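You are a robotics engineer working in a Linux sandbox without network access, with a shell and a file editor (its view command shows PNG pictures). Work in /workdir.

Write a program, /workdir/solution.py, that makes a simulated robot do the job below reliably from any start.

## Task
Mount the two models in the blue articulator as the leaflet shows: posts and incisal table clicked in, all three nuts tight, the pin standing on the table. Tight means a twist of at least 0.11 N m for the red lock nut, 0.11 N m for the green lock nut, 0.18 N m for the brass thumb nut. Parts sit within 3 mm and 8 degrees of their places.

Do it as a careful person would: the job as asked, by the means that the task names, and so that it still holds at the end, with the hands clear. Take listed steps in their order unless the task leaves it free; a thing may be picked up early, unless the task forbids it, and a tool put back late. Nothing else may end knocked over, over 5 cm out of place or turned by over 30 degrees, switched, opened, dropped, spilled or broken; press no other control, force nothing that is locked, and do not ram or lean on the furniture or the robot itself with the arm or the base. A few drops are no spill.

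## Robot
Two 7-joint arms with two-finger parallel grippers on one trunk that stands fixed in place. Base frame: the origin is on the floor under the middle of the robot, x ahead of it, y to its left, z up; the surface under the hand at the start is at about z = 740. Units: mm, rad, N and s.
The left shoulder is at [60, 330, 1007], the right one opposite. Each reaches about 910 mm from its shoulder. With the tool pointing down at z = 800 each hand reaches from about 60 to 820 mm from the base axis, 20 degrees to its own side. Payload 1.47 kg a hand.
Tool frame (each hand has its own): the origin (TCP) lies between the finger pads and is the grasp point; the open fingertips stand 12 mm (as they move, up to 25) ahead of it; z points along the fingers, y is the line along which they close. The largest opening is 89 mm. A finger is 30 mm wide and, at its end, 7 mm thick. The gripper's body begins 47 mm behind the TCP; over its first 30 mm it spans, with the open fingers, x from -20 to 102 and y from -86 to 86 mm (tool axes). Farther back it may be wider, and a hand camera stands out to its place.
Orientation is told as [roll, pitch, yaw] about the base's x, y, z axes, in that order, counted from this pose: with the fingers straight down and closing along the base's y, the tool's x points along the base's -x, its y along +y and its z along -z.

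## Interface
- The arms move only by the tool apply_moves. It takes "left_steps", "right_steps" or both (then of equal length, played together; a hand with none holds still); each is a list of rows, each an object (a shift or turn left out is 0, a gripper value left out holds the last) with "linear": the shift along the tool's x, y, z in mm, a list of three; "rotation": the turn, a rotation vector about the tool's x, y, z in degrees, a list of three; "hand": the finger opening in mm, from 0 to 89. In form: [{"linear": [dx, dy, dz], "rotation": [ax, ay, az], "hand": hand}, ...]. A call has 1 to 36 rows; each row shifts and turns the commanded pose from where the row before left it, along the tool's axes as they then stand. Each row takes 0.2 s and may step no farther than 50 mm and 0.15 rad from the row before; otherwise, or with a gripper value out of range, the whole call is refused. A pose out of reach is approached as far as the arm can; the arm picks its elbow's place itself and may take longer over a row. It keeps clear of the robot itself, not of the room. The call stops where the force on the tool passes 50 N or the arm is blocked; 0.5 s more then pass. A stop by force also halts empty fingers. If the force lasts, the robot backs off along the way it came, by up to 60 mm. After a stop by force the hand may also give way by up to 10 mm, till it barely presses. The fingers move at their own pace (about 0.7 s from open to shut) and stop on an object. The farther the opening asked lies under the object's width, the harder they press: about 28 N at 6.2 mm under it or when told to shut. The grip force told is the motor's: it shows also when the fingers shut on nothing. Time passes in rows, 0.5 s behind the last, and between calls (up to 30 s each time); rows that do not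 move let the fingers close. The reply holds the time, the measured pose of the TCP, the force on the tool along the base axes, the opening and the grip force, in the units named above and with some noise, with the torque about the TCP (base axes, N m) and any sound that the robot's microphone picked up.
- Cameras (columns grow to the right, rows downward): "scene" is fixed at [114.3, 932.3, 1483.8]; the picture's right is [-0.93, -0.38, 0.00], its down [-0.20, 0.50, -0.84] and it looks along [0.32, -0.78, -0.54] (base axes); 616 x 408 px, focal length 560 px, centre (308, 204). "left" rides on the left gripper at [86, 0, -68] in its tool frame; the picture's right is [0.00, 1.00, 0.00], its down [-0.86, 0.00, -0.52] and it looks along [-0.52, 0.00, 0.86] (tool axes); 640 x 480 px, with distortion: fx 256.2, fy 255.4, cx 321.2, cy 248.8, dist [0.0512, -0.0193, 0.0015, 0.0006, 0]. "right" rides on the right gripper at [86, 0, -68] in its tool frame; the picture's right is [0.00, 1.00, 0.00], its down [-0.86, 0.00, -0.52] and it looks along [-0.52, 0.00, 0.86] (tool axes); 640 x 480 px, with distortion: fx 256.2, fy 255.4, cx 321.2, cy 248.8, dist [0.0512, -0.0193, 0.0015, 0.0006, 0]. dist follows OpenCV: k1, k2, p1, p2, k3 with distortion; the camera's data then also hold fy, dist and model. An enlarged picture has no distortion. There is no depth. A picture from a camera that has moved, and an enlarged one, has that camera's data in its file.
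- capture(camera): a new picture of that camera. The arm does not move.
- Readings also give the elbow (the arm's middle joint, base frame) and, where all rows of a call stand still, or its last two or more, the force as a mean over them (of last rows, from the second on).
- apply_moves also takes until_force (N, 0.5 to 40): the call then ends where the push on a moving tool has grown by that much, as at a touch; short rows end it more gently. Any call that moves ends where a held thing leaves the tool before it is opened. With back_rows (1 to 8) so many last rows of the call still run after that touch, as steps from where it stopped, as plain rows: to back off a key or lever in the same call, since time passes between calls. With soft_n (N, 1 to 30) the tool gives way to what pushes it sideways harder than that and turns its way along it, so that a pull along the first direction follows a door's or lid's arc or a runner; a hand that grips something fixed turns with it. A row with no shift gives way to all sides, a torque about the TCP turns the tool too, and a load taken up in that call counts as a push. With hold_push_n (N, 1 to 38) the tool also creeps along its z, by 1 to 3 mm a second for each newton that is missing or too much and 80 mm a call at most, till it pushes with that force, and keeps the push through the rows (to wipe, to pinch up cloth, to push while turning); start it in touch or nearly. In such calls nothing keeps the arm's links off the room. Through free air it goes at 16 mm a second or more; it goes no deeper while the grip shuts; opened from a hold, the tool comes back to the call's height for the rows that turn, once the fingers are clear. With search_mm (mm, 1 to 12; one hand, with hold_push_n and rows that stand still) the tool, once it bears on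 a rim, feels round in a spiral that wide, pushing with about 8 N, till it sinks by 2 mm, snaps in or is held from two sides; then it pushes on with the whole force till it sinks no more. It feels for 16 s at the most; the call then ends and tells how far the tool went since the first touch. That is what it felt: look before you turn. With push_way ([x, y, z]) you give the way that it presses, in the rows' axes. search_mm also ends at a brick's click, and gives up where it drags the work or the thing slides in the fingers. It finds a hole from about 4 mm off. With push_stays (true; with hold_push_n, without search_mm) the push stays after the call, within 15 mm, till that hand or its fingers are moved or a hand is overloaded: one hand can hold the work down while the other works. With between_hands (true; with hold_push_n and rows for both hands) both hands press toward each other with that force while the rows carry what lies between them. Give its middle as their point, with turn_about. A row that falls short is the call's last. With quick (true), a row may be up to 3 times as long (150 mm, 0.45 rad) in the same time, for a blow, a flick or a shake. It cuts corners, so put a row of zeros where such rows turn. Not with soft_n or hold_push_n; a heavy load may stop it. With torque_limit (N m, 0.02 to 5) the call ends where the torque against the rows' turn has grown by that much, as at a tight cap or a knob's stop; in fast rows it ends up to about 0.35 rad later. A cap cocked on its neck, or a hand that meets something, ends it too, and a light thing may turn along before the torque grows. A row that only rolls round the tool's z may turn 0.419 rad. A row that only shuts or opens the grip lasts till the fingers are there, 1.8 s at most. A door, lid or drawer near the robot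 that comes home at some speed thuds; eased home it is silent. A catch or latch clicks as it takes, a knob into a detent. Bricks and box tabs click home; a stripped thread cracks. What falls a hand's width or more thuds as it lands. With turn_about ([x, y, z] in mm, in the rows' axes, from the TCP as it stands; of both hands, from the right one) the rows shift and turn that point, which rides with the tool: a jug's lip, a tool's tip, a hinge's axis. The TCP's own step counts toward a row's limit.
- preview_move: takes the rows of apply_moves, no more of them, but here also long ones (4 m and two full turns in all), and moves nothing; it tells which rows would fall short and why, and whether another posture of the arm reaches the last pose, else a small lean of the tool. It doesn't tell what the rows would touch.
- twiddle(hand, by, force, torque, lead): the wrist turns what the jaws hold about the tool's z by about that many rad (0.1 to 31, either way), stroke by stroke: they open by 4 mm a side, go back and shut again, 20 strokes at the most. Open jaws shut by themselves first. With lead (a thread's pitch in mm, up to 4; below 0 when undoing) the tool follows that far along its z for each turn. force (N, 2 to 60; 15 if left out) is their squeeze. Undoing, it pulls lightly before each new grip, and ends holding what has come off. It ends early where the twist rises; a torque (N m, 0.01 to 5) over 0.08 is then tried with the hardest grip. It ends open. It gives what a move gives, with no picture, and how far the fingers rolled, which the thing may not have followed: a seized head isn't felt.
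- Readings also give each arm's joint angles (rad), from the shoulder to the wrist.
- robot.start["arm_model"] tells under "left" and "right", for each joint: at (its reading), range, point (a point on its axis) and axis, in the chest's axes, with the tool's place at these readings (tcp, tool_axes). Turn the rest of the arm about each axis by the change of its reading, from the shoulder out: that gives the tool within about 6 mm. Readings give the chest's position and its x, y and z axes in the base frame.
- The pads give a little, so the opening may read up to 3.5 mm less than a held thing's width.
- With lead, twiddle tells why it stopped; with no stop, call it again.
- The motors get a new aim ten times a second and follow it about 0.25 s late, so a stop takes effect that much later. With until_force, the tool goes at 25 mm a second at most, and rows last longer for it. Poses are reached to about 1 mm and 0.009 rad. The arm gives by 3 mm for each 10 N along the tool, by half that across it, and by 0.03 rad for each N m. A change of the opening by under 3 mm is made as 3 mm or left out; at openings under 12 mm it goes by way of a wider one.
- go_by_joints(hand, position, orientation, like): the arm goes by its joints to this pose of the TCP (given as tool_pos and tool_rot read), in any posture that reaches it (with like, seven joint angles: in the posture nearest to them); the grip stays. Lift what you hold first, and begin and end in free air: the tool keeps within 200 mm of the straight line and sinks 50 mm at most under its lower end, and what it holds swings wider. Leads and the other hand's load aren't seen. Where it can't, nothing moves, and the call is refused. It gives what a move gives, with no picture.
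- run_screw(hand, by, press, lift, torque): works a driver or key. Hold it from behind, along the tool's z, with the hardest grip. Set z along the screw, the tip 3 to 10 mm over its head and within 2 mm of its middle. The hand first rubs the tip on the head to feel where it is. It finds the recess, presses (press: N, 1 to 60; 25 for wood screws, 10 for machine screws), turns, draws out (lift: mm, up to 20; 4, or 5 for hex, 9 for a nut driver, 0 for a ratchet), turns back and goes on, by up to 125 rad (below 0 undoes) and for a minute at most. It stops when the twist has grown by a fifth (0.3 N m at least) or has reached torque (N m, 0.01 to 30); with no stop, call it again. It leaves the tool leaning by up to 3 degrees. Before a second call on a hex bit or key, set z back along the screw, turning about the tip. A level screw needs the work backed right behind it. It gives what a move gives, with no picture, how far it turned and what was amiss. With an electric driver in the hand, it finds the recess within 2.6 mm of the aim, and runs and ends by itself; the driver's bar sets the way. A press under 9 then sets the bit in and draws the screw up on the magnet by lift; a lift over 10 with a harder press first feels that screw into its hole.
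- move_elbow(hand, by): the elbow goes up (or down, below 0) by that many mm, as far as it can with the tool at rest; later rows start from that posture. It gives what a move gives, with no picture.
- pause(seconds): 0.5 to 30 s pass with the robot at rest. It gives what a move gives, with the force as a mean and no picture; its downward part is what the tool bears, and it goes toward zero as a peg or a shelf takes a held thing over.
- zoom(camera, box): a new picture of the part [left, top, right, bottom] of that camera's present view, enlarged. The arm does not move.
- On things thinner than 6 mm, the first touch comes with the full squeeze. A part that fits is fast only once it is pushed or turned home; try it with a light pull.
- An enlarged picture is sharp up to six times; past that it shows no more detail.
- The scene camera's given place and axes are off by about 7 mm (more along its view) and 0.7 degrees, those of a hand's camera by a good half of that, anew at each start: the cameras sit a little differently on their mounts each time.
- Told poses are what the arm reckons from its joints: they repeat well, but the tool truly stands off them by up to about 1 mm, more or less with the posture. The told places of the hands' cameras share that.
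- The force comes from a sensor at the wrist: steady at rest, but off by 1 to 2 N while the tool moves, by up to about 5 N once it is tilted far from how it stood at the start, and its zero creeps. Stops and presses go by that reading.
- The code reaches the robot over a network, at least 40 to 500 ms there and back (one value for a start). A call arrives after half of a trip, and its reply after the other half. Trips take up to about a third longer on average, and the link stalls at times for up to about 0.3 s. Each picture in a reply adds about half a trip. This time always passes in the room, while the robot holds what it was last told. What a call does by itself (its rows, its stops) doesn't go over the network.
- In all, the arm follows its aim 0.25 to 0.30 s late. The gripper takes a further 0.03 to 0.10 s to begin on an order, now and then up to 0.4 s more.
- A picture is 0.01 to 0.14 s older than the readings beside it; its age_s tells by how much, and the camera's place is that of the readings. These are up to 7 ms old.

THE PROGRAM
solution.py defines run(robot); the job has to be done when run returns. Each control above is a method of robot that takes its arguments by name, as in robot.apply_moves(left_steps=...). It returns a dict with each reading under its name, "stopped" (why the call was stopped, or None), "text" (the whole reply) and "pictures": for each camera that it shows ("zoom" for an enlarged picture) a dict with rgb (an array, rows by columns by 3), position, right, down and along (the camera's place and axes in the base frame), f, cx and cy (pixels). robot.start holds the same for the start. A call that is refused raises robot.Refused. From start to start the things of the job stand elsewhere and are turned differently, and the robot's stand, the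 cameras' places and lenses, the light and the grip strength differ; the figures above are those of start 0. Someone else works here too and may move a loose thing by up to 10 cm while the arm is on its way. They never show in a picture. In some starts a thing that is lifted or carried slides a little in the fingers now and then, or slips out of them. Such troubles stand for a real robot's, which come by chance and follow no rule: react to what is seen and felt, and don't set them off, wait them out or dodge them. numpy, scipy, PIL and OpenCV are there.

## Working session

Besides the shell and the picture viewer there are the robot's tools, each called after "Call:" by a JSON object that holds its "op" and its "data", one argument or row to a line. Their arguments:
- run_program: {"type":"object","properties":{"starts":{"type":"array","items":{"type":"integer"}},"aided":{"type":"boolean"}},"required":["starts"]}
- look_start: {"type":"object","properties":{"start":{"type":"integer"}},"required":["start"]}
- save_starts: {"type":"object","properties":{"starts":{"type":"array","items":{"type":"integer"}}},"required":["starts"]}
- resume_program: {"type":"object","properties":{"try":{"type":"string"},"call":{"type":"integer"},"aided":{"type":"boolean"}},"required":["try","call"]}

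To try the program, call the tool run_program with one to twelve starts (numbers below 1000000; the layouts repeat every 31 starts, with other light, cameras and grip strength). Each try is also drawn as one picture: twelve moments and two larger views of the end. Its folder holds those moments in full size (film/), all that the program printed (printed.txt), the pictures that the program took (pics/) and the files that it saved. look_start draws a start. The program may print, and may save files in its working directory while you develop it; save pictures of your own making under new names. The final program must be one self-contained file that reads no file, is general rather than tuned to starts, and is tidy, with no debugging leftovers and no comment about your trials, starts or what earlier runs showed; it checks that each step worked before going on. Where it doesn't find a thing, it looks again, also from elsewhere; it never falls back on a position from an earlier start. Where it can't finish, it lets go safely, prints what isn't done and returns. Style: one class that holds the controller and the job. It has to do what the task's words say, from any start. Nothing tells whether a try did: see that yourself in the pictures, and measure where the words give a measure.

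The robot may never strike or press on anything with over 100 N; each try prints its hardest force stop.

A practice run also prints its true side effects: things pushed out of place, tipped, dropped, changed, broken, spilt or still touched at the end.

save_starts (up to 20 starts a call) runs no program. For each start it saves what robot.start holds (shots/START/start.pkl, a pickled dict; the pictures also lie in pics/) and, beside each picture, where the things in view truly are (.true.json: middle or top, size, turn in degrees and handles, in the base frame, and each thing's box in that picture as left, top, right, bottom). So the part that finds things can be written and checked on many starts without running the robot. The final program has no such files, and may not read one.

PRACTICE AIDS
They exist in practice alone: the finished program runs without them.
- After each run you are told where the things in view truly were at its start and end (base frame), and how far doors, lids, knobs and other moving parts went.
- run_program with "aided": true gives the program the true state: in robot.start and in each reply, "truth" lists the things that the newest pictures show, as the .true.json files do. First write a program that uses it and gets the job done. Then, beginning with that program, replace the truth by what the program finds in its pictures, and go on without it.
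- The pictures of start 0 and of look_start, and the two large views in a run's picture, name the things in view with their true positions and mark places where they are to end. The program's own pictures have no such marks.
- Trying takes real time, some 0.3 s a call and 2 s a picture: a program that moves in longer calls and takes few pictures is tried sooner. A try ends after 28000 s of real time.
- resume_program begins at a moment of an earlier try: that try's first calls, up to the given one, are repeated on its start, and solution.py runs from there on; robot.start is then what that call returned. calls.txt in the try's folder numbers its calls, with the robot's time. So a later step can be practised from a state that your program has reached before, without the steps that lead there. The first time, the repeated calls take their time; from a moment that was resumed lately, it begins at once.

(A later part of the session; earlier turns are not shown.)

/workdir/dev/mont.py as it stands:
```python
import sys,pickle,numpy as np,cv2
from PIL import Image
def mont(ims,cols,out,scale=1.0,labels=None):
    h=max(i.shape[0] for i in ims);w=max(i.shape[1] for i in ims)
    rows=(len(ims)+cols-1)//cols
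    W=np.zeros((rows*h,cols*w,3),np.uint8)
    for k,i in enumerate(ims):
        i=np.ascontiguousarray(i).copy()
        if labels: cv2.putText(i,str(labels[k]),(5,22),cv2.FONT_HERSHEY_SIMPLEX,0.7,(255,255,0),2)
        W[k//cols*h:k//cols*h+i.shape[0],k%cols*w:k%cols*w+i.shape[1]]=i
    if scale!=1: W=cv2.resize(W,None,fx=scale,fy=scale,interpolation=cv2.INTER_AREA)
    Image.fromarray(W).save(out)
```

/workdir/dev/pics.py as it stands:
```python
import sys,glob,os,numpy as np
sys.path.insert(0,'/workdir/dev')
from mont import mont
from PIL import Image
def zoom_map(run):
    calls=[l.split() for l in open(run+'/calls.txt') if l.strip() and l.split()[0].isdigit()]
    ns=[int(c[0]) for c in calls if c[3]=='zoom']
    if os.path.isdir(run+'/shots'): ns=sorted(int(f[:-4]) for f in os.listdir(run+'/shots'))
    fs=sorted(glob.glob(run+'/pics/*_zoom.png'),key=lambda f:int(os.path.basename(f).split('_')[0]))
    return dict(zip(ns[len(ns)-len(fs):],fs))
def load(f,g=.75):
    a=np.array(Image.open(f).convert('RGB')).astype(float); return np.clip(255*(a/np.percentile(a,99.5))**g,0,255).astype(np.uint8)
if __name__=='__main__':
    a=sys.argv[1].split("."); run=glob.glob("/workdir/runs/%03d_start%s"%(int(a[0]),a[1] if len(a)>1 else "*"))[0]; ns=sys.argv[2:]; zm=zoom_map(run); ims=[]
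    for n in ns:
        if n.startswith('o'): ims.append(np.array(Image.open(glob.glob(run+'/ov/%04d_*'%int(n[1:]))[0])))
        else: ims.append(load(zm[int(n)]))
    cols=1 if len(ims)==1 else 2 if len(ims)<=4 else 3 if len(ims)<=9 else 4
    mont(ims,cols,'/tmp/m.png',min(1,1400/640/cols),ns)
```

Call:
{"op": "run_program", "data": {
  "starts": [194,195,196,197,198,199,200,201,202,203,205,209],
  "aided": true
}}

```text
start 194: the program ran to its end; ended at 2527 s after 961 calls; force stops 0; side effects: none; picture: runs/053_start194/film.png
truly, at the start (base frame, mm): articulator frame middle [613.0, -139.0, 750.0], turned -85.0 degrees; incisal pin middle [717.0, -19.0, 789.0], turned -74.0 degrees; black mounting plate middle [461.0, -30.0, 746.0], turned 175.0 degrees; white mounting plate middle [697.0, 158.0, 755.0], turned -68.0 degrees; yellow lower model middle [408.0, 81.0, 752.0], turned -93.0 degrees; purple bite record middle [407.0, -230.0, 744.0], turned 72.0 degrees; green upper model middle [600.0, 31.0, 754.0], turned 102.0 degrees; upper arm middle [651.0, -390.0, 748.0], turned -91.0 degrees; red post middle [707.0, 26.0, 793.0], turned -74.0 degrees; red lock nut middle [476.0, -179.0, 747.0], turned -148.0 degrees; green post middle [693.0, 76.0, 793.0], turned -74.0 degrees; green lock nut middle [611.0, -250.0, 747.0], turned -73.0 degrees; incisal table middle [754.0, -401.0, 747.0], turned -158.0 degrees; brass thumb nut middle [752.0, -148.0, 747.0], turned 77.0 degrees; small steel ring middle [549.0, 245.0, 767.0], turned -90.0 degrees; yellow silicone ring middle [634.0, 245.0, 767.0], turned -90.0 degrees
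truly, at the end (base frame, mm): articulator frame middle [614.0, -139.0, 750.0], turned -85.0 degrees; incisal pin middle [558.0, -143.0, 810.0], turned -115.0 degrees; black mounting plate middle [620.0, -139.0, 758.0], turned 94.0 degrees; white mounting plate middle [620.0, -139.0, 824.0], turned -91.0 degrees; yellow lower model middle [619.0, -139.0, 772.0], turned -86.0 degrees; purple bite record middle [616.0, -139.0, 784.0], turned -88.0 degrees; green upper model middle [619.0, -139.0, 800.0], turned -91.0 degrees; upper arm middle [612.0, -140.0, 825.0], turned -86.0 degrees; red post middle [669.0, -88.0, 791.0], turned -85.0 degrees; red lock nut middle [676.0, -88.0, 833.0], turned 104.0 degrees; green post middle [677.0, -180.0, 791.0], turned -85.0 degrees; green lock nut middle [684.0, -179.0, 833.0], turned -129.0 degrees; incisal table middle [558.0, -143.0, 760.0], turned 95.0 degrees; brass thumb nut middle [620.0, -139.0, 832.0], turned 46.0 degrees; three-tooth segment middle [570.0, -518.0, 765.0], turned -90.0 degrees; bridge die middle [569.0, -552.0, 763.0], turned -90.0 degrees
All parts are mounted.
VERDICT 1.5 mm (incisal table), 6 deg (white plate)
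t=2526.4 real=2735 calls=960; #216 aside white plate; #226 pick failed white plate; #226 aside white plate; #229 survey ['white plate']; #232 pick failed white plate; #232 aside white plate; #278 held white plate 0.60 5mm 2deg; #383 fly short 8 mm; #383 DROP upper arm 0.7; #407 hunt upper arm True lean 11; #407 set_in failed upper arm; #407 review; #411 aside upper arm; #456 hunt upper arm True lean 0; #540 DROP red nut 0.9; #553 hunt red nut False lean 0; #553 survey ['red nut']; #601 hunt red nut False lean 0; #623 hunt red nut False lean 0; #646 hunt red nut True lean 90; #646 set_in failed red nut; #646 review; #650 aside red nut; #702 hunt red nut True lean 0; #758 aside brass nut; #767 DROP brass nut 0.9; #791 hunt

start 195: the program ran to its end; ended at 2130 s after 853 calls; force stops 0; side effects: none; picture: runs/053_start195/film.png
truly, at the start (base frame, mm): articulator frame middle [629.0, -24.0, 750.0], turned -98.0 degrees; incisal pin middle [758.0, 102.0, 789.0], turned -77.0 degrees; black mounting plate middle [625.0, 137.0, 746.0], turned 171.0 degrees; white mounting plate middle [630.0, 229.0, 755.0], turned -46.0 degrees; yellow lower model middle [451.0, 229.0, 752.0], turned -156.0 degrees; purple bite record middle [459.0, -169.0, 744.0], turned 45.0 degrees; green upper model middle [472.0, -27.0, 754.0], turned -41.0 degrees; upper arm middle [694.0, -207.0, 748.0], turned -138.0 degrees; red post middle [750.0, 148.0, 793.0], turned -77.0 degrees; red lock nut middle [430.0, 136.0, 747.0], turned 16.0 degrees; green post middle [738.0, 198.0, 793.0], turned -77.0 degrees; green lock nut middle [744.0, 11.0, 747.0], turned 71.0 degrees; incisal table middle [400.0, -277.0, 747.0], turned -152.0 degrees; brass thumb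 nut middle [349.0, -164.0, 747.0], turned -15.0 degrees; small steel ring middle [549.0, 345.0, 767.0], turned -90.0 degrees; yellow silicone ring middle [634.0, 345.0, 767.0], turned -90.0 degrees
truly, at the end (base frame, mm): articulator frame middle [616.0, -13.0, 750.0], turned -88.0 degrees; incisal pin middle [561.0, -14.0, 810.0], turned 179.0 degrees; black mounting plate middle [623.0, -13.0, 758.0], turned 92.0 degrees; white mounting plate middle [623.0, -11.0, 824.0], turned -92.0 degrees; yellow lower model middle [622.0, -12.0, 772.0], turned -88.0 degrees; purple bite record middle [619.0, -12.0, 784.0], turned -90.0 degrees; green upper model middle [622.0, -11.0, 800.0], turned -92.0 degrees; upper arm middle [614.0, -12.0, 825.0], turned -87.0 degrees; red post middle [674.0, 35.0, 791.0], turned -88.0 degrees; red lock nut middle [681.0, 35.0, 833.0], turned 13.0 degrees; green post middle [678.0, -57.0, 791.0], turned -88.0 degrees; green lock nut middle [685.0, -57.0, 833.0], turned 103.0 degrees; incisal table middle [561.0, -15.0, 760.0], turned 92.0 degrees; brass thumb nut middle [623.0, -11.0, 832.0], turned -112.0 degrees; left incisor segment middle [570.0, -486.0, 765.0], turned -90.0 degrees; bridge die middle [569.0, -452.0, 763.0], turned -90.0 degrees
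All parts are mounted.
VERDICT 2.1 mm (brass nut), 4 deg (upper model)
t=2129.8 real=2350 calls=853; #71 shift [-15.  10.] []; #128 DROP incisal table 0.3; #156 hunt incisal table True lean 2; #156 set_in failed incisal table; #212 DROP lower model 0.9; #247 hunt lower model False lean 0; #247 survey ['lower model']; #271 hunt lower model True lean 0; #271 set_in failed lower model; #271 review; #307 hunt lower model True lean 0; #307 set_in failed lower model; #395 fly short 129 mm; #417 hunt white plate True lean 0; #417 set_in failed white plate; #417 review; #573 hunt upper arm True lean 0; #573 set_in failed upper arm; #601 aside green nut; #689 DROP red nut 0.8; #713 hunt red nut True lean 0; #713 set_in failed red nut; #713 review

start 196: the program ran to its end; ended at 1651 s after 678 calls; force stops 0; side effects: none; picture: runs/053_start196/film.png
truly, at the start (base frame, mm): articulator frame middle [609.0, -133.0, 750.0], turned -89.0 degrees; incisal pin middle [751.0, 124.0, 789.0], turned -65.0 degrees; black mounting plate middle [438.0, -183.0, 746.0], turned -34.0 degrees; white mounting plate middle [569.0, 206.0, 755.0], turned 58.0 degrees; yellow lower model middle [576.0, 86.0, 752.0], turned 159.0 degrees; purple bite record middle [400.0, -288.0, 744.0], turned -124.0 degrees; green upper model middle [482.0, -93.0, 754.0], turned -88.0 degrees; upper arm middle [623.0, -328.0, 748.0], turned -176.0 degrees; red post middle [734.0, 168.0, 793.0], turned -65.0 degrees; red lock nut middle [625.0, -31.0, 747.0], turned 78.0 degrees; green post middle [712.0, 215.0, 793.0], turned -65.0 degrees; green lock nut middle [753.0, -87.0, 747.0], turned -136.0 degrees; incisal table middle [751.0, -159.0, 747.0], turned 88.0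 degrees; brass thumb nut middle [724.0, -346.0, 747.0], turned -8.0 degrees; premolar die middle [569.0, -434.0, 763.0], turned -90.0 degrees; three-tooth segment middle [570.0, -468.0, 765.0], turned -90.0 degrees
truly, at the end (base frame, mm): articulator frame middle [610.0, -131.0, 750.0], turned -90.0 degrees; incisal pin middle [554.0, -131.0, 810.0], turned -30.0 degrees; black mounting plate middle [617.0, -132.0, 758.0], turned -91.0 degrees; white mounting plate middle [616.0, -132.0, 824.0], turned 85.0 degrees; yellow lower model middle [616.0, -132.0, 772.0], turned -92.0 degrees; purple bite record middle [613.0, -132.0, 784.0], turned -93.0 degrees; green upper model middle [616.0, -132.0, 800.0], turned -95.0 degrees; upper arm middle [608.0, -132.0, 825.0], turned -91.0 degrees; red post middle [670.0, -86.0, 791.0], turned -91.0 degrees; red lock nut middle [677.0, -86.0, 833.0], turned 78.0 degrees; green post middle [670.0, -178.0, 791.0], turned -90.0 degrees; green lock nut middle [677.0, -178.0, 833.0], turned 165.0 degrees; incisal table middle [555.0, -131.0, 760.0], turned 180.0 degrees; brass thumb nut middle [616.0, -132.0, 832.0], turned 67.0 degrees; left incisor segment middle [570.0, -536.0, 765.0], turned -90.0 degrees; bridge die middle [569.0, -502.0, 763.0], turned -90.0 degrees
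All parts are mounted.
VERDICT 1.5 mm (upper arm), 5 deg (upper model)
t=1650.6 real=1711 calls=678; #107 pick failed incisal table; #110 survey ['incisal table']; #113 pick failed incisal table; #222 DROP upper model 1.0; #238 aside white plate; #250 DROP white plate 0.6; #276 hunt white plate True lean 0; #410 DROP upper arm 0.1; #436 hunt upper arm True lean 0; #436 set_in failed upper arm; #461 aside green nut

start 197: the program ran to its end; ended at 2047 s after 834 calls; force stops 0; side effects: none; picture: runs/053_start197/film.png
truly, at the start (base frame, mm): articulator frame middle [559.0, -208.0, 750.0], turned -83.0 degrees; incisal pin middle [587.0, -53.0, 789.0], turned -112.0 degrees; black mounting plate middle [382.0, -264.0, 746.0], turned 126.0 degrees; white mounting plate middle [728.0, -223.0, 755.0], turned -173.0 degrees; yellow lower model middle [434.0, 101.0, 752.0], turned 57.0 degrees; purple bite record middle [410.0, -417.0, 744.0], turned 152.0 degrees; green upper model middle [430.0, -14.0, 754.0], turned -143.0 degrees; upper arm middle [626.0, -387.0, 748.0], turned 22.0 degrees; red post middle [606.0, -11.0, 793.0], turned -112.0 degrees; red lock nut middle [418.0, -176.0, 747.0], turned -111.0 degrees; green post middle [626.0, 38.0, 793.0], turned -112.0 degrees; green lock nut middle [430.0, -117.0, 747.0], turned 166.0 degrees; incisal table middle [503.0, -377.0, 747.0], turned -8.0 degrees; brass thumb nut middle [729.0, -60.0, 747.0], turned -98.0 degrees; post rack middle [604.0, -9.0, 752.0], turned -112.0 degrees; small steel ring middle [499.0, 195.0, 767.0], turned -90.0 degrees
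truly, at the end (base frame, mm): articulator frame middle [559.0, -208.0, 750.0], turned -83.0 degrees; incisal pin middle [504.0, -214.0, 810.0], turned 85.0 degrees; black mounting plate middle [566.0, -208.0, 758.0], turned 96.0 degrees; white mounting plate middle [566.0, -208.0, 824.0], turned 91.0 degrees; yellow lower model middle [565.0, -208.0, 772.0], turned -86.0 degrees; purple bite record middle [562.0, -209.0, 784.0], turned -87.0 degrees; green upper model middle [565.0, -209.0, 800.0], turned -88.0 degrees; upper arm middle [558.0, -209.0, 825.0], turned -84.0 degrees; red post middle [613.0, -156.0, 791.0], turned -83.0 degrees; red lock nut middle [621.0, -155.0, 833.0], turned -130.0 degrees; green post middle [624.0, -247.0, 791.0], turned -83.0 degrees; green lock nut middle [631.0, -246.0, 833.0], turned -154.0 degrees; incisal table middle [504.0, -214.0, 760.0], turned -174.0 degrees; brass thumb nut middle [566.0, -208.0, 832.0], turned 110.0 degrees; premolar die middle [519.0, -534.0, 763.0], turned -90.0 degrees; three-tooth segment middle [520.0, -568.0, 765.0], turned -90.0 degrees
All parts are mounted.
VERDICT 2.0 mm (upper model), 6 deg (white plate)
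t=2046.5 real=2174 calls=834; #120 DROP incisal table 0.4; #147 hunt incisal table True lean 0; #147 set_in failed incisal table; #312 DROP green post 0.1; #320 held green post 0.38 8mm 10deg; #325 search green post; #331 fly short 10 mm; #334 held green post 0.42 8mm 7deg; #334 put back green post; #340 held green post 0.44 10mm 8deg; #372 hunt green post True lean 0; #372 set_in failed green post; #574 aside brass nut; #651 DROP pin 0.4; #675 hunt pin True lean 87; #675 set_in failed pin; #675 review; #680 aside pin; #686 pick failed pin; #686 review; #689 aside pin; #756 hunt pin False lean 90; #793 hunt pin True lean 86

start 198: the program ran to its end; ended at 2157 s after 801 calls; force stops 0; side effects: none; picture: runs/053_start198/film.png
truly, at the start (base frame, mm): articulator frame middle [553.0, -172.0, 750.0], turned -89.0 degrees; incisal pin middle [708.0, 65.0, 789.0], turned -80.0 degrees; black mounting plate middle [415.0, -3.0, 746.0], turned -42.0 degrees; white mounting plate middle [433.0, 174.0, 755.0], turned -57.0 degrees; yellow lower model middle [512.0, 42.0, 752.0], turned -111.0 degrees; purple bite record middle [338.0, -298.0, 744.0], turned -78.0 degrees; green upper model middle [603.0, 75.0, 754.0], turned 96.0 degrees; upper arm middle [584.0, -353.0, 748.0], turned -75.0 degrees; red post middle [703.0, 112.0, 793.0], turned -80.0 degrees; red lock nut middle [694.0, -35.0, 747.0], turned 4.0 degrees; green post middle [694.0, 163.0, 793.0], turned -80.0 degrees; green lock nut middle [365.0, -112.0, 747.0], turned 10.0 degrees; incisal table middle [365.0, -205.0, 747.0], turned 146.0 degrees; brass thumb nut middle [693.0, -215.0, 747.0], turned 29.0 degrees; small steel ring middle [499.0, 245.0, 767.0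], turned -90.0 degrees; large steel ring middle [499.0, 325.0, 767.0], turned -90.0 degrees
truly, at the end (base frame, mm): articulator frame middle [554.0, -172.0, 750.0], turned -89.0 degrees; incisal pin middle [498.0, -173.0, 810.0], turned -28.0 degrees; black mounting plate middle [560.0, -173.0, 758.0], turned -90.0 degrees; white mounting plate middle [560.0, -173.0, 824.0], turned 86.0 degrees; yellow lower model middle [559.0, -173.0, 772.0], turned -91.0 degrees; purple bite record middle [556.0, -173.0, 784.0], turned -92.0 degrees; green upper model middle [559.0, -173.0, 800.0], turned -94.0 degrees; upper arm middle [552.0, -173.0, 825.0], turned -90.0 degrees; red post middle [612.0, -126.0, 791.0], turned -90.0 degrees; red lock nut middle [620.0, -126.0, 833.0], turned 9.0 degrees; green post middle [614.0, -218.0, 791.0], turned -89.0 degrees; green lock nut middle [621.0, -217.0, 833.0], turned -81.0 degrees; incisal table middle [498.0, -174.0, 760.0], turned 91.0 degrees; brass thumb nut middle [560.0, -173.0, 832.0], turned -8.0 degrees; three-tooth segment middle [520.0, -518.0, 765.0], turned -90.0 degrees; bridge die middle [519.0, -552.0, 763.0], turned -90.0 degrees
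All parts are mounted.
VERDICT 1.6 mm (brass nut), 5 deg (upper model)
t=2156.4 real=2398 calls=801; #191 DROP upper model 0.4; #217 DROP white plate 0.2; #252 DROP green post 1.0; #291 hunt green post True lean 90; #291 set_in failed green post; #291 review; #301 pick failed green post; #301 review; #304 aside green post; #317 held green post 0.64 4mm 3deg; #352 hunt green post True lean 90; #352 aside green post; #357 pick failed green post; #357 aside green post; #391 hunt green post True lean 90; #391 aside green post; #400 pick failed green post; #400 review; #404 aside green post; #432 hunt green post True lean 90; #432 aside green post; #439 pick failed green post; #439 review; #445 aside green post; #477 hunt green post True lean 90; #477 aside green post; #484 pick failed green pos

start 199: the program ran to its end; ended at 2101 s after 717 calls; force stops 0; side effects: none; picture: runs/053_start199/film.png
truly, at the start (base frame, mm): articulator frame middle [615.0, 12.0, 750.0], turned -96.0 degrees; incisal pin middle [709.0, 214.0, 789.0], turned -96.0 degrees; black mounting plate middle [451.0, 182.0, 746.0], turned 55.0 degrees; white mounting plate middle [748.0, 78.0, 755.0], turned 97.0 degrees; yellow lower model middle [513.0, 281.0, 752.0], turned 28.0 degrees; purple bite record middle [753.0, -5.0, 744.0], turned 10.0 degrees; green upper model middle [614.0, 144.0, 754.0], turned -175.0 degrees; upper arm middle [652.0, -223.0, 748.0], turned -10.0 degrees; red post middle [717.0, 260.0, 793.0], turned -96.0 degrees; red lock nut middle [542.0, -156.0, 747.0], turned -145.0 degrees; green post middle [722.0, 312.0, 793.0], turned -96.0 degrees; green lock nut middle [505.0, 105.0, 747.0], turned 168.0 degrees; incisal table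 middle [449.0, -69.0, 747.0], turned 58.0 degrees; brass thumb nut middle [445.0, -228.0, 747.0], turned 34.0 degrees; small steel ring middle [549.0, 395.0, 767.0], turned -90.0 degrees; yellow silicone ring middle [634.0, 395.0, 767.0], turned -90.0 degrees
truly, at the end (base frame, mm): articulator frame middle [616.0, 11.0, 750.0], turned -97.0 degrees; incisal pin middle [561.0, 19.0, 810.0], turned -97.0 degrees; black mounting plate middle [622.0, 11.0, 758.0], turned 82.0 degrees; white mounting plate middle [623.0, 11.0, 824.0], turned 79.0 degrees; yellow lower model middle [621.0, 11.0, 772.0], turned -98.0 degrees; purple bite record middle [618.0, 12.0, 784.0], turned -99.0 degrees; green upper model middle [622.0, 12.0, 800.0], turned -102.0 degrees; upper arm middle [614.0, 12.0, 825.0], turned -97.0 degrees; red post middle [680.0, 50.0, 791.0], turned -97.0 degrees; red lock nut middle [687.0, 49.0, 833.0], turned -150.0 degrees; green post middle [670.0, -41.0, 791.0], turned -96.0 degrees; green lock nut middle [677.0, -42.0, 833.0], turned 106.0 degrees; incisal table middle [561.0, 17.0, 760.0], turned 83.0 degrees; brass thumb nut middle [623.0, 11.0, 832.0], turned 130.0 degrees; large steel ring middle [549.0, 475.0, 767.0], turned -90.0 degrees; left incisor segment middle [569.0, -436.0, 765.0], turned -90.0 degrees
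All parts are mounted.
VERDICT 1.9 mm (upper model), 5 deg (upper model)
t=2100.4 real=2224 calls=717; #78 held black plate 0.69 0mm 6deg; #101 DROP incisal table 0.5; #129 hunt incisal table True lean 0; #129 set_in failed incisal table; #129 review; #198 aside bite record; #270 aside white plate; #374 DROP red post 0.9; #411 hunt red post True lean 90; #411 set_in failed red post; #411 review; #415 aside red post; #610 DROP brass nut 0.8; #636 hunt brass nut True lean 0; #636 set_in failed brass nut; #636 review

start 200: the program ran to its end; ended at 2058 s after 829 calls; force stops 0; side effects: none; picture: runs/053_start200/film.png
truly, at the start (base frame, mm): articulator frame middle [662.0, -14.0, 750.0], turned -94.0 degrees; incisal pin middle [697.0, 188.0, 789.0], turned -99.0 degrees; black mounting plate middle [559.0, 142.0, 746.0], turned 49.0 degrees; white mounting plate middle [495.0, -131.0, 755.0], turned -9.0 degrees; yellow lower model middle [439.0, 78.0, 752.0], turned -86.0 degrees; purple bite record middle [466.0, -241.0, 744.0], turned 81.0 degrees; green upper model middle [660.0, 107.0, 754.0], turned -98.0 degrees; upper arm middle [636.0, -259.0, 748.0], turned 129.0 degrees; red post middle [707.0, 233.0, 793.0], turned -99.0 degrees; red lock nut middle [525.0, -14.0, 747.0], turned -7.0 degrees; green post middle [714.0, 285.0, 793.0], turned -99.0 degrees; green lock nut middle [801.0, -234.0, 747.0], turned -142.0 degrees; incisal table middle [823.0, -115.0, 747.0], turned -106.0 degrees; brass thumb nut middle [635.0, -129.0, 747.0], turned -111.0 degrees; small steel ring middle [599.0, 345.0, 767.0], turned -90.0 degrees; post rack middle [704.0, 234.0, 752.0], turned -99.0 degrees
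truly, at the end (base frame, mm): articulator frame middle [617.0, -36.0, 750.0], turned -74.0 degrees; incisal pin middle [564.0, -52.0, 810.0], turned -130.0 degrees; black mounting plate middle [623.0, -34.0, 758.0], turned -75.0 degrees; white mounting plate middle [623.0, -35.0, 824.0], turned -79.0 degrees; yellow lower model middle [623.0, -35.0, 772.0], turned -75.0 degrees; purple bite record middle [620.0, -36.0, 784.0], turned -78.0 degrees; green upper model middle [622.0, -35.0, 800.0], turned -79.0 degrees; upper arm middle [615.0, -37.0, 825.0], turned -74.0 degrees; red post middle [662.0, 25.0, 791.0], turned -74.0 degrees; red lock nut middle [669.0, 27.0, 833.0], turned 130.0 degrees; green post middle [687.0, -64.0, 791.0], turned -74.0 degrees; green lock nut middle [694.0, -62.0, 833.0], turned 101.0 degrees; incisal table middle [564.0, -51.0, 760.0], turned -164.0 degrees; brass thumb nut middle [623.0, -35.0, 832.0], turned -15.0 degrees; left incisor segment middle [620.0, -486.0, 765.0], turned -90.0 degrees; large steel ring middle [599.0, 425.0, 767.0], turned -90.0 degrees
All parts are mounted.
VERDICT 1.3 mm (brass nut), 5 deg (upper model)
t=2057.4 real=2476 calls=829; #79 shift [-50. -20.] []; #113 aside incisal table; #228 aside upper model; #303 DROP green post 0.4; #330 hunt green post True lean 0; #330 set_in failed green post; #330 aside green post; #465 aside green nut; #476 DROP green nut 0.9; #501 hunt green nut True lean 179; #501 aside green nut; #513 held green nut 0.55 2mm 10deg; #545 hunt green nut True lean 92; #545 aside green nut; #591 hunt green nut True lean 0; #758 DROP pin 0.7; #782 hunt pin True lean 86; #782 set_in failed pin; #782 review; #799 held pin 0.89 5mm 3deg

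start 201: the program ran to its end; ended at 1621 s after 655 calls; force stops 0; side effects: none; picture: runs/053_start201/film.png
truly, at the start (base frame, mm): articulator frame middle [661.0, -23.0, 750.0], turned -104.0 degrees; incisal pin middle [676.0, 119.0, 789.0], turned -84.0 degrees; black mounting plate middle [375.0, 17.0, 746.0], turned 124.0 degrees; white mounting plate middle [721.0, 282.0, 755.0], turned 0.0 degrees; yellow lower model middle [400.0, 179.0, 752.0], turned -48.0 degrees; purple bite record middle [511.0, -32.0, 744.0], turned 146.0 degrees; green upper model middle [585.0, 247.0, 754.0], turned -163.0 degrees; upper arm middle [655.0, -190.0, 748.0], turned -81.0 degrees; red post middle [674.0, 166.0, 793.0], turned -84.0 degrees; red lock nut middle [475.0, 45.0, 747.0], turned -44.0 degrees; green post middle [669.0, 218.0, 793.0], turned -84.0 degrees; green lock nut middle [433.0, -177.0, 747.0], turned -83.0 degrees; incisal table middle [500.0, -287.0, 747.0], turned 155.0 degrees; brass thumb nut middle [534.0, -114.0, 747.0], turned -124.0 degrees; small steel ring middle [499.0, 345.0, 767.0], turned -90.0 degrees; yellow silicone ring middle [584.0, 345.0, 767.0], turned -90.0 degrees
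truly, at the end (base frame, mm): articulator frame middle [618.0, 7.0, 750.0], turned -94.0 degrees; incisal pin middle [562.0, 11.0, 810.0], turned -3.0 degrees; black mounting plate middle [625.0, 7.0, 758.0], turned 86.0 degrees; white mounting plate middle [624.0, 6.0, 824.0], turned -99.0 degrees; yellow lower model middle [623.0, 7.0, 772.0], turned -95.0 degrees; purple bite record middle [620.0, 7.0, 784.0], turned -97.0 degrees; green upper model middle [623.0, 7.0, 800.0], turned -99.0 degrees; upper arm middle [616.0, 7.0, 825.0], turned -94.0 degrees; red post middle [680.0, 49.0, 791.0], turned -93.0 degrees; red lock nut middle [688.0, 48.0, 833.0], turned -47.0 degrees; green post middle [675.0, -43.0, 791.0], turned -94.0 degrees; green lock nut middle [682.0, -43.0, 833.0], turned -47.0 degrees; incisal table middle [563.0, 10.0, 760.0], turned 177.0 degrees; brass thumb nut middle [624.0, 6.0, 832.0], turned -83.0 degrees; left incisor segment middle [520.0, -486.0, 765.0], turned -90.0 degrees; bridge die middle [519.0, -452.0, 763.0], turned -90.0 degrees
All parts are mounted.
VERDICT 1.4 mm (incisal table), 5 deg (white plate)
t=1620.5 real=1835 calls=655; #70 shift [-45.  30.] []; #168 DROP lower model 0.9; #195 DROP bite record 0.8; #370 DROP upper arm 0.7; #395 hunt upper arm True lean 17; #395 set_in failed upper arm; #395 review; #395 aside upper arm; #444 hunt upper arm True lean 0; #444 review

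start 202: the program ran to its end; ended at 1797 s after 776 calls; force stops 0; side effects: none; picture: runs/053_start202/film.png
truly, at the start (base frame, mm): articulator frame middle [589.0, -160.0, 750.0], turned -114.0 degrees; incisal pin middle [762.0, -8.0, 789.0], turned -90.0 degrees; black mounting plate middle [374.0, -1.0, 746.0], turned 174.0 degrees; white mounting plate middle [669.0, 136.0, 755.0], turned -95.0 degrees; yellow lower model middle [526.0, 166.0, 752.0], turned -88.0 degrees; purple bite record middle [410.0, -305.0, 744.0], turned -138.0 degrees; green upper model middle [606.0, -18.0, 754.0], turned -158.0 degrees; upper arm middle [697.0, -383.0, 748.0], turned 121.0 degrees; red post middle [765.0, 39.0, 793.0], turned -90.0 degrees; red lock nut middle [463.0, -201.0, 747.0], turned -171.0 degrees; green post middle [765.0, 91.0, 793.0], turned -90.0 degrees; green lock nut middle [495.0, -354.0, 747.0], turned 59.0 degrees; incisal table middle [748.0, -103.0, 747.0], turned -138.0 degrees; brass thumb nut middle [720.0, -175.0, 747.0], turned 136.0 degrees; small steel ring middle [549.0, 245.0, 767.0], turned -90.0 degrees; yellow silicone ring middle [634.0, 245.0, 767.0], turned -90.0 degrees
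truly, at the end (base frame, mm): articulator frame middle [591.0, -159.0, 750.0], turned -115.0 degrees; incisal pin middle [762.0, -8.0, 789.0], turned -90.0 degrees; black mounting plate middle [597.0, -162.0, 758.0], turned 65.0 degrees; white mounting plate middle [596.0, -164.0, 824.0], turned -115.0 degrees; yellow lower model middle [596.0, -163.0, 772.0], turned -115.0 degrees; purple bite record middle [593.0, -162.0, 784.0], turned -115.0 degrees; green upper model middle [596.0, -163.0, 800.0], turned -116.0 degrees; upper arm middle [589.0, -161.0, 825.0], turned -115.0 degrees; red post middle [664.0, -143.0, 791.0], turned -115.0 degrees; red lock nut middle [671.0, -146.0, 833.0], turned -10.0 degrees; green post middle [626.0, -226.0, 791.0], turned -115.0 degrees; green lock nut middle [632.0, -229.0, 833.0], turned 5.0 degrees; incisal table middle [541.0, -136.0, 760.0], turned -24.0 degrees; brass thumb nut middle [687.0, -181.0, 747.0], turned 139.0 degrees; three-tooth segment middle [570.0, -518.0, 765.0], turned -90.0 degrees; bridge die middle [569.0, -552.0, 763.0], turned -90.0 degrees
Stopped: cannot get hold of the brass nut. Not done: brass nut, pin
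VERDICT 3.0 mm (upper arm), 1 deg (upper model)
t=1796.8 real=2051 calls=776; #85 pick failed black plate; #89 survey ['black plate']; #95 pick failed black plate; #134 DROP incisal table 0.5; #159 hunt incisal table True lean 180; #159 set_in failed incisal table; #159 review; #163 aside incisal table; #206 hunt incisal table True lean 89; #206 aside incisal table; #250 hunt incisal table True lean 0; #294 aside lower model; #397 aside white plate; #514 DROP red post 0.3; #540 hunt red post True lean 90; #540 set_in failed red post; #540 aside red post; #742 DROP brass nut 0.2; #769 hunt brass nut True lean 0; #769 set_in failed brass nut; #769 review; #773 aside brass nut

start 203: the program ran to its end; ended at 1759 s after 693 calls; force stops 0; side effects: none; picture: runs/053_start203/film.png
truly, at the start (base frame, mm): articulator frame middle [564.0, 6.0, 750.0], turned -94.0 degrees; incisal pin middle [668.0, 170.0, 789.0], turned -76.0 degrees; black mounting plate middle [546.0, 213.0, 746.0], turned 55.0 degrees; white mounting plate middle [785.0, 290.0, 755.0], turned -34.0 degrees; yellow lower model middle [361.0, 231.0, 752.0], turned -63.0 degrees; purple bite record middle [397.0, 24.0, 744.0], turned 167.0 degrees; green upper model middle [374.0, -62.0, 754.0], turned -5.0 degrees; upper arm middle [648.0, -174.0, 748.0], turned -11.0 degrees; red post middle [659.0, 216.0, 793.0], turned -76.0 degrees; red lock nut middle [473.0, 224.0, 747.0], turned 136.0 degrees; green post middle [647.0, 266.0, 793.0], turned -76.0 degrees; green lock nut middle [548.0, -203.0, 747.0], turned -4.0 degrees; incisal table middle [450.0, -87.0, 747.0], turned 57.0 degrees; brass thumb nut middle [455.0, -238.0, 747.0], turned -27.0 degrees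; small steel ring middle [499.0, 395.0, 767.0], turned -90.0 degrees; yellow silicone ring middle [584.0, 395.0, 767.0], turned -90.0 degrees
truly, at the end (base frame, mm): articulator frame middle [564.0, 6.0, 750.0], turned -94.0 degrees; incisal pin middle [509.0, 10.0, 810.0], turned -3.0 degrees; black mounting plate middle [570.0, 5.0, 758.0], turned 86.0 degrees; white mounting plate middle [570.0, 5.0, 824.0], turned -99.0 degrees; yellow lower model middle [569.0, 5.0, 772.0], turned -95.0 degrees; purple bite record middle [566.0, 6.0, 784.0], turned -96.0 degrees; green upper model middle [569.0, 6.0, 800.0], turned -99.0 degrees; upper arm middle [562.0, 6.0, 825.0], turned -94.0 degrees; red post middle [627.0, 47.0, 791.0], turned -94.0 degrees; red lock nut middle [634.0, 46.0, 833.0], turned -179.0 degrees; green post middle [620.0, -45.0, 791.0], turned -94.0 degrees; green lock nut middle [627.0, -46.0, 833.0], turned -37.0 degrees; incisal table middle [509.0, 10.0, 760.0], turned -4.0 degrees; brass thumb nut middle [570.0, 5.0, 832.0], turned -3.0 degrees; large steel ring middle [499.0, 475.0, 767.0], turned -90.0 degrees; left incisor segment middle [519.0, -436.0, 765.0], turned -90.0 degrees
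All parts are mounted.
VERDICT 1.7 mm (green nut), 5 deg (white plate)
t=1758.7 real=2085 calls=693; #188 pick failed upper model; #188 review; #196 survey ['upper model']; #199 pick failed upper model; #209 DROP upper model 0.7; #226 aside white plate; #301 DROP green post 0.3; #327 hunt green post True lean 90; #327 set_in failed green post; #336 pick failed green post; #336 review; #392 DROP red post 0.6; #417 hunt red post True lean 0; #417 set_in failed red post; #417 review

start 205: the program ran to its end; ended at 2058 s after 801 calls; force stops 0; side effects: none; picture: runs/053_start205/film.png
truly, at the start (base frame, mm): articulator frame middle [621.0, -56.0, 750.0], turned -105.0 degrees; incisal pin middle [749.0, 112.0, 789.0], turned -78.0 degrees; black mounting plate middle [561.0, 94.0, 746.0], turned 29.0 degrees; white mounting plate middle [437.0, 161.0, 755.0], turned -83.0 degrees; yellow lower model middle [588.0, 196.0, 752.0], turned -27.0 degrees; purple bite record middle [435.0, -206.0, 744.0], turned 113.0 degrees; green upper model middle [460.0, 25.0, 754.0], turned 173.0 degrees; upper arm middle [693.0, -287.0, 748.0], turned -94.0 degrees; red post middle [742.0, 158.0, 793.0], turned -78.0 degrees; red lock nut middle [651.0, 119.0, 747.0], turned -159.0 degrees; green post middle [732.0, 209.0, 793.0], turned -78.0 degrees; green lock nut middle [357.0, -219.0, 747.0], turned 32.0 degrees; incisal table middle [778.0, -14.0, 747.0], turned -28.0 degrees; brass thumb nut middle [715.0, -175.0, 747.0], turned -69.0 degrees; small steel ring middle [549.0, 295.0, 767.0], turned -90.0 degrees; yellow silicone ring middle [634.0, 295.0, 767.0], turned -90.0 degrees
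truly, at the end (base frame, mm): articulator frame middle [608.0, -66.0, 750.0], turned -106.0 degrees; incisal pin middle [554.0, -50.0, 810.0], turned -76.0 degrees; black mounting plate middle [614.0, -68.0, 758.0], turned 73.0 degrees; white mounting plate middle [613.0, -68.0, 824.0], turned 69.0 degrees; yellow lower model middle [613.0, -68.0, 772.0], turned -108.0 degrees; purple bite record middle [610.0, -67.0, 784.0], turned -108.0 degrees; green upper model middle [613.0, -68.0, 800.0], turned -111.0 degrees; upper arm middle [605.0, -65.0, 825.0], turned -106.0 degrees; red post middle [678.0, -38.0, 791.0], turned -106.0 degrees; red lock nut middle [685.0, -40.0, 833.0], turned 5.0 degrees; green post middle [652.0, -126.0, 791.0], turned -106.0 degrees; green lock nut middle [659.0, -128.0, 833.0], turned 37.0 degrees; incisal table middle [554.0, -50.0, 760.0], turned -106.0 degrees; brass thumb nut middle [613.0, -68.0, 832.0], turned -95.0 degrees; left incisor segment middle [570.0, -536.0, 765.0], turned -90.0 degrees; bridge die middle [569.0, -502.0, 763.0], turned -90.0 degrees
All parts are mounted.
VERDICT 1.6 mm (brass nut), 5 deg (upper model)
t=2057.9 real=2152 calls=801; #77 shift [-15. -10.] []; #112 held black plate 0.65 11mm 1deg; #126 aside incisal table; #243 DROP upper model 0.7; #361 DROP red post 0.1; #370 held red post 0.43 15mm 5deg; #375 search red post; #385 held red post 0.71 30mm 6deg; #386 put back red post; #422 hunt red post True lean 81; #422 set_in failed red post; #422 aside red post; #434 held red post 0.66 4mm 7deg; #475 hunt red post True lean 81; #475 pick failed red post; #475 aside red post; #574 DROP green nut 0.7; #598 hunt green nut True lean 0; #598 set_in failed green nut; #648 aside red nut

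start 209: the program ran to its end; ended at 730 s after 373 calls; force stops 0; side effects: none; picture: runs/053_start209/film.png
truly, at the start (base frame, mm): articulator frame middle [629.0, -172.0, 750.0], turned -97.0 degrees; incisal pin middle [761.0, -18.0, 789.0], turned -89.0 degrees; black mounting plate middle [425.0, -118.0, 746.0], turned 128.0 degrees; white mounting plate middle [734.0, 172.0, 755.0], turned 13.0 degrees; yellow lower model middle [603.0, 139.0, 752.0], turned 60.0 degrees; purple bite record middle [495.0, -428.0, 744.0], turned -10.0 degrees; green upper model middle [602.0, 41.0, 754.0], turned 179.0 degrees; upper arm middle [720.0, -356.0, 748.0], turned 175.0 degrees; red post middle [763.0, 29.0, 793.0], turned -89.0 degrees; red lock nut middle [500.0, -80.0, 747.0], turned 163.0 degrees; green post middle [762.0, 81.0, 793.0], turned -89.0 degrees; green lock nut middle [756.0, -168.0, 747.0], turned -72.0 degrees; incisal table middle [458.0, -231.0, 747.0], turned -164.0 degrees; brass thumb nut middle [587.0, -299.0, 747.0], turned 61.0 degrees; premolar die middle [569.0, -484.0, 763.0], turned -90.0 degrees; three-tooth segment middle [570.0, -518.0, 765.0], turned -90.0 degrees
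truly, at the end (base frame, mm): articulator frame middle [629.0, -172.0, 750.0], turned -97.0 degrees; incisal pin middle [765.0, -23.0, 789.0], turned -90.0 degrees; black mounting plate middle [636.0, -173.0, 758.0], turned -97.0 degrees; white mounting plate middle [636.0, -173.0, 824.0], turned 84.0 degrees; yellow lower model middle [635.0, -173.0, 772.0], turned -97.0 degrees; purple bite record middle [632.0, -172.0, 784.0], turned -98.0 degrees; green upper model middle [635.0, -173.0, 800.0], turned -97.0 degrees; upper arm middle [720.0, -356.0, 748.0], turned 175.0 degrees; red post middle [767.0, 23.0, 793.0], turned -90.0 degrees; red lock nut middle [500.0, -80.0, 747.0], turned 163.0 degrees; green post middle [782.0, 52.0, 768.0], turned -106.0 degrees; green lock nut middle [756.0, -168.0, 747.0], turned -72.0 degrees; incisal table middle [574.0, -165.0, 760.0], turned 83.0 degrees; brass thumb nut middle [587.0, -299.0, 747.0], turned 61.0 degrees; three-tooth segment middle [570.0, -518.0, 765.0], turned -90.0 degrees; bridge die middle [569.0, -552.0, 763.0], turned -90.0 degrees
Stopped: cannot get hold of the green post. Not done: green post, red post, upper arm, green nut, red nut, brass nut, pin
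VERDICT 1.0 mm (incisal table), 1 deg (bite record)
t=729.8 real=823 calls=373; #140 aside lower model; #165 fly short 7 mm; #201 DROP bite record 0.9; #245 aside white plate; #313 DROP green post 0.0; #342 hunt green post True lean 90; #342 set_in failed green post; #342 aside green post; #370 hunt green post True lean 89; #370 aside green post
```

```bash
cd /workdir; export OMP_NUM_THREADS=1; awk '/DROP green post/{f=1} f' runs/053_start209/log.txt | cut -c1-170 | head -20; grep -E "hunted|pick failed|stopped" runs/053_start198/log.txt | sed -n '7,30p' | cut -c1-150; python3 dev/pics.py 53.209 o340 o341 o368 o369
```

```text
!! DROP green post 0.0
==== hunt green post: call 316 t=548.0
  #340 any way 5 shots 0.40 [728.7  77.5 771.1] rpy[ -89.7    0.2 -104.6] from [800.  59. 769.]
!! hunt green post True lean 90
  hunted [728.7  77.5 771.1] rpy[ -89.7    0.2 -104.6]  err[1.2 0.7 0.3] 27 tilt 90 real 113
!! set_in failed green post
==== green post: call 342 t=602.2
!! aside green post
  approach 0.3,-0.2 0.7,-0.9 -0.3,-0.5 0.1,0.3
   #348 t=646.4 l  until_force=6 [737.5, 94.0, 794.0] F [-0.3, 0.8, 0.4] w 0.0 | stopped in row 8 (left hand): TOUCH; 
==== hunt green post: call 349 t=648.2
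  #366 any way 5 shots 0.43 [737.6  65.1 771.1] rpy[ -89.1   -0.2 -105.5] from [809.  45. 769.]
!! hunt green post True lean 89
  hunted [737.6  65.1 771.1] rpy[ -89.1   -0.2 -105.5]  err[0.9 0.5 0.8] -14 tilt 90 real 132
==== green post: call 370 t=693.0
!! aside green post
   #226 t=410.3 r  until_force=5 [561.2, -170.5, 837.2] F [0.3, 0.3, 0.5] w 51.3 | stopped in row 7 (right hand): TOUCH; 
   #235 t=427.9 r  until_force=5 [561.2, -171.9, 832.7] F [0.4, 0.7, 0.8] w 51.3 | stopped in row 11 (right hand): TOUCH; 
  hunted [ 670.1 -153.9  747.1] rpy[-33.7 -89.8 -26.8]  err[-0.3  0.6  0.2] -42 tilt 90 real 202
   #300 t=625.2 r  until_force=6 [636.8, -81.2, 766.5] F [-0.7, 0.2, 1.3] w 36.3 | stopped in row 9 (right hand): TOUCH; 
!! pick failed green post
   #322 t=672.5 r  until_force=4 [461.2, -47.0, 769.8] F [0.1, 0.4, 0.3] w 14.1 | stopped in row 9 (right hand): TOUCH; 
  hunted [443.3 -79.4 747. ] rpy[ 78.7 -89.8 161.3]  err[-0.5 -0.3  0.1] -41 tilt 90 real 142
!! pick failed green post
   #368 t=807.1 r  until_force=6 [447.9, -38.7, 770.1] F [0.5, 0.4, 0.0] w 0.0 | stopped in row 3 (right hand): TOUCH; 
  hunted [449.8 -78.2 746.9] rpy[-28.6 -89.9 -91.5]  err[ 0. -0. -0.] -41 tilt 90 real 77
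   #399 t=905.5 l  until_force=6 [489.6, -14.3, 769.0] F [0.8, 0.3, 0.5] w 36.7 | stopped in row 9 (left hand): TOUCH; 
!! pick failed green post
  hunted [482.6 -88.4 747.3] rpy[ 92.4 -89.2 157.5]  err[-0.4  0.6  0.3] -41 tilt 90 real 55
   #438 t=1021.4 l  until_force=6 [512.3, -17.4, 768.7] F [0.3, 0.6, 1.1] w 36.3 | stopped in row 9 (left hand): TOUCH; 
!! pick failed green post
  hunted [522.1 -94.9 746.8] rpy[ -5.5 -89.9 -95.1]  err[-0.2  0.7 -0.1] -41 tilt 90 real 58
   #483 t=1149.1 l  until_force=6 [539.1, -20.5, 768.7] F [0.2, -0.2, 0.5] w 36.7 | stopped in row 9 (left hand): TOUCH; 
!! pick failed green post
   #502 t=1190.3 r  until_force=4 [386.0, 0.7, 812.1] F [-0.7, 0.6, 0.1] w 26.0 | stopped in row 9 (right hand): TOUCH; 
   #526 t=1240.4 r  until_force=5 [611.6, -216.3, 817.7] F [0.3, 0.8, 0.3] w 14.1 | stopped in row 18 (right hand): TOUCH; 
   #539 t=1264.3 r  until_force=5 [611.6, -216.0, 852.3] F [0.0, 0.8, 0.9] w 7.7 | stopped in row 13 (right hand): TOUCH; 
   #571 t=1317.0 l  until_force=5 [607.7, -125.3, 831.8] F [0.1, -0.6, -0.4] w 14.1 | stopped in row 9 (left hand): TOUCH; 
   #585 t=1348.3 r  until_force=5 [609.4, -124.9, 852.1] F [0.3, 0.9, 0.3] w 8.8 | stopped in row 16 (right hand): TOUCH; 
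   #614 t=1394.3 r  until_force=5 [564.7, -172.3, 850.6] F [0.5, 0.8, -1.4] w 34.1 | stopped in row 4 (right hand): TOUCH; Traceback (most recent call last):
  File "/workdir/dev/pics.py", line 16, in <module>
    if n.startswith('o'): ims.append(np.array(Image.open(glob.glob(run+'/ov/%04d_*'%int(n[1:]))[0])))
                                                         ~~~~~~~~~~~~~~~~~~~~~~~~~~~~~~~~~~~~~~^^^
IndexError: list index out of range
```

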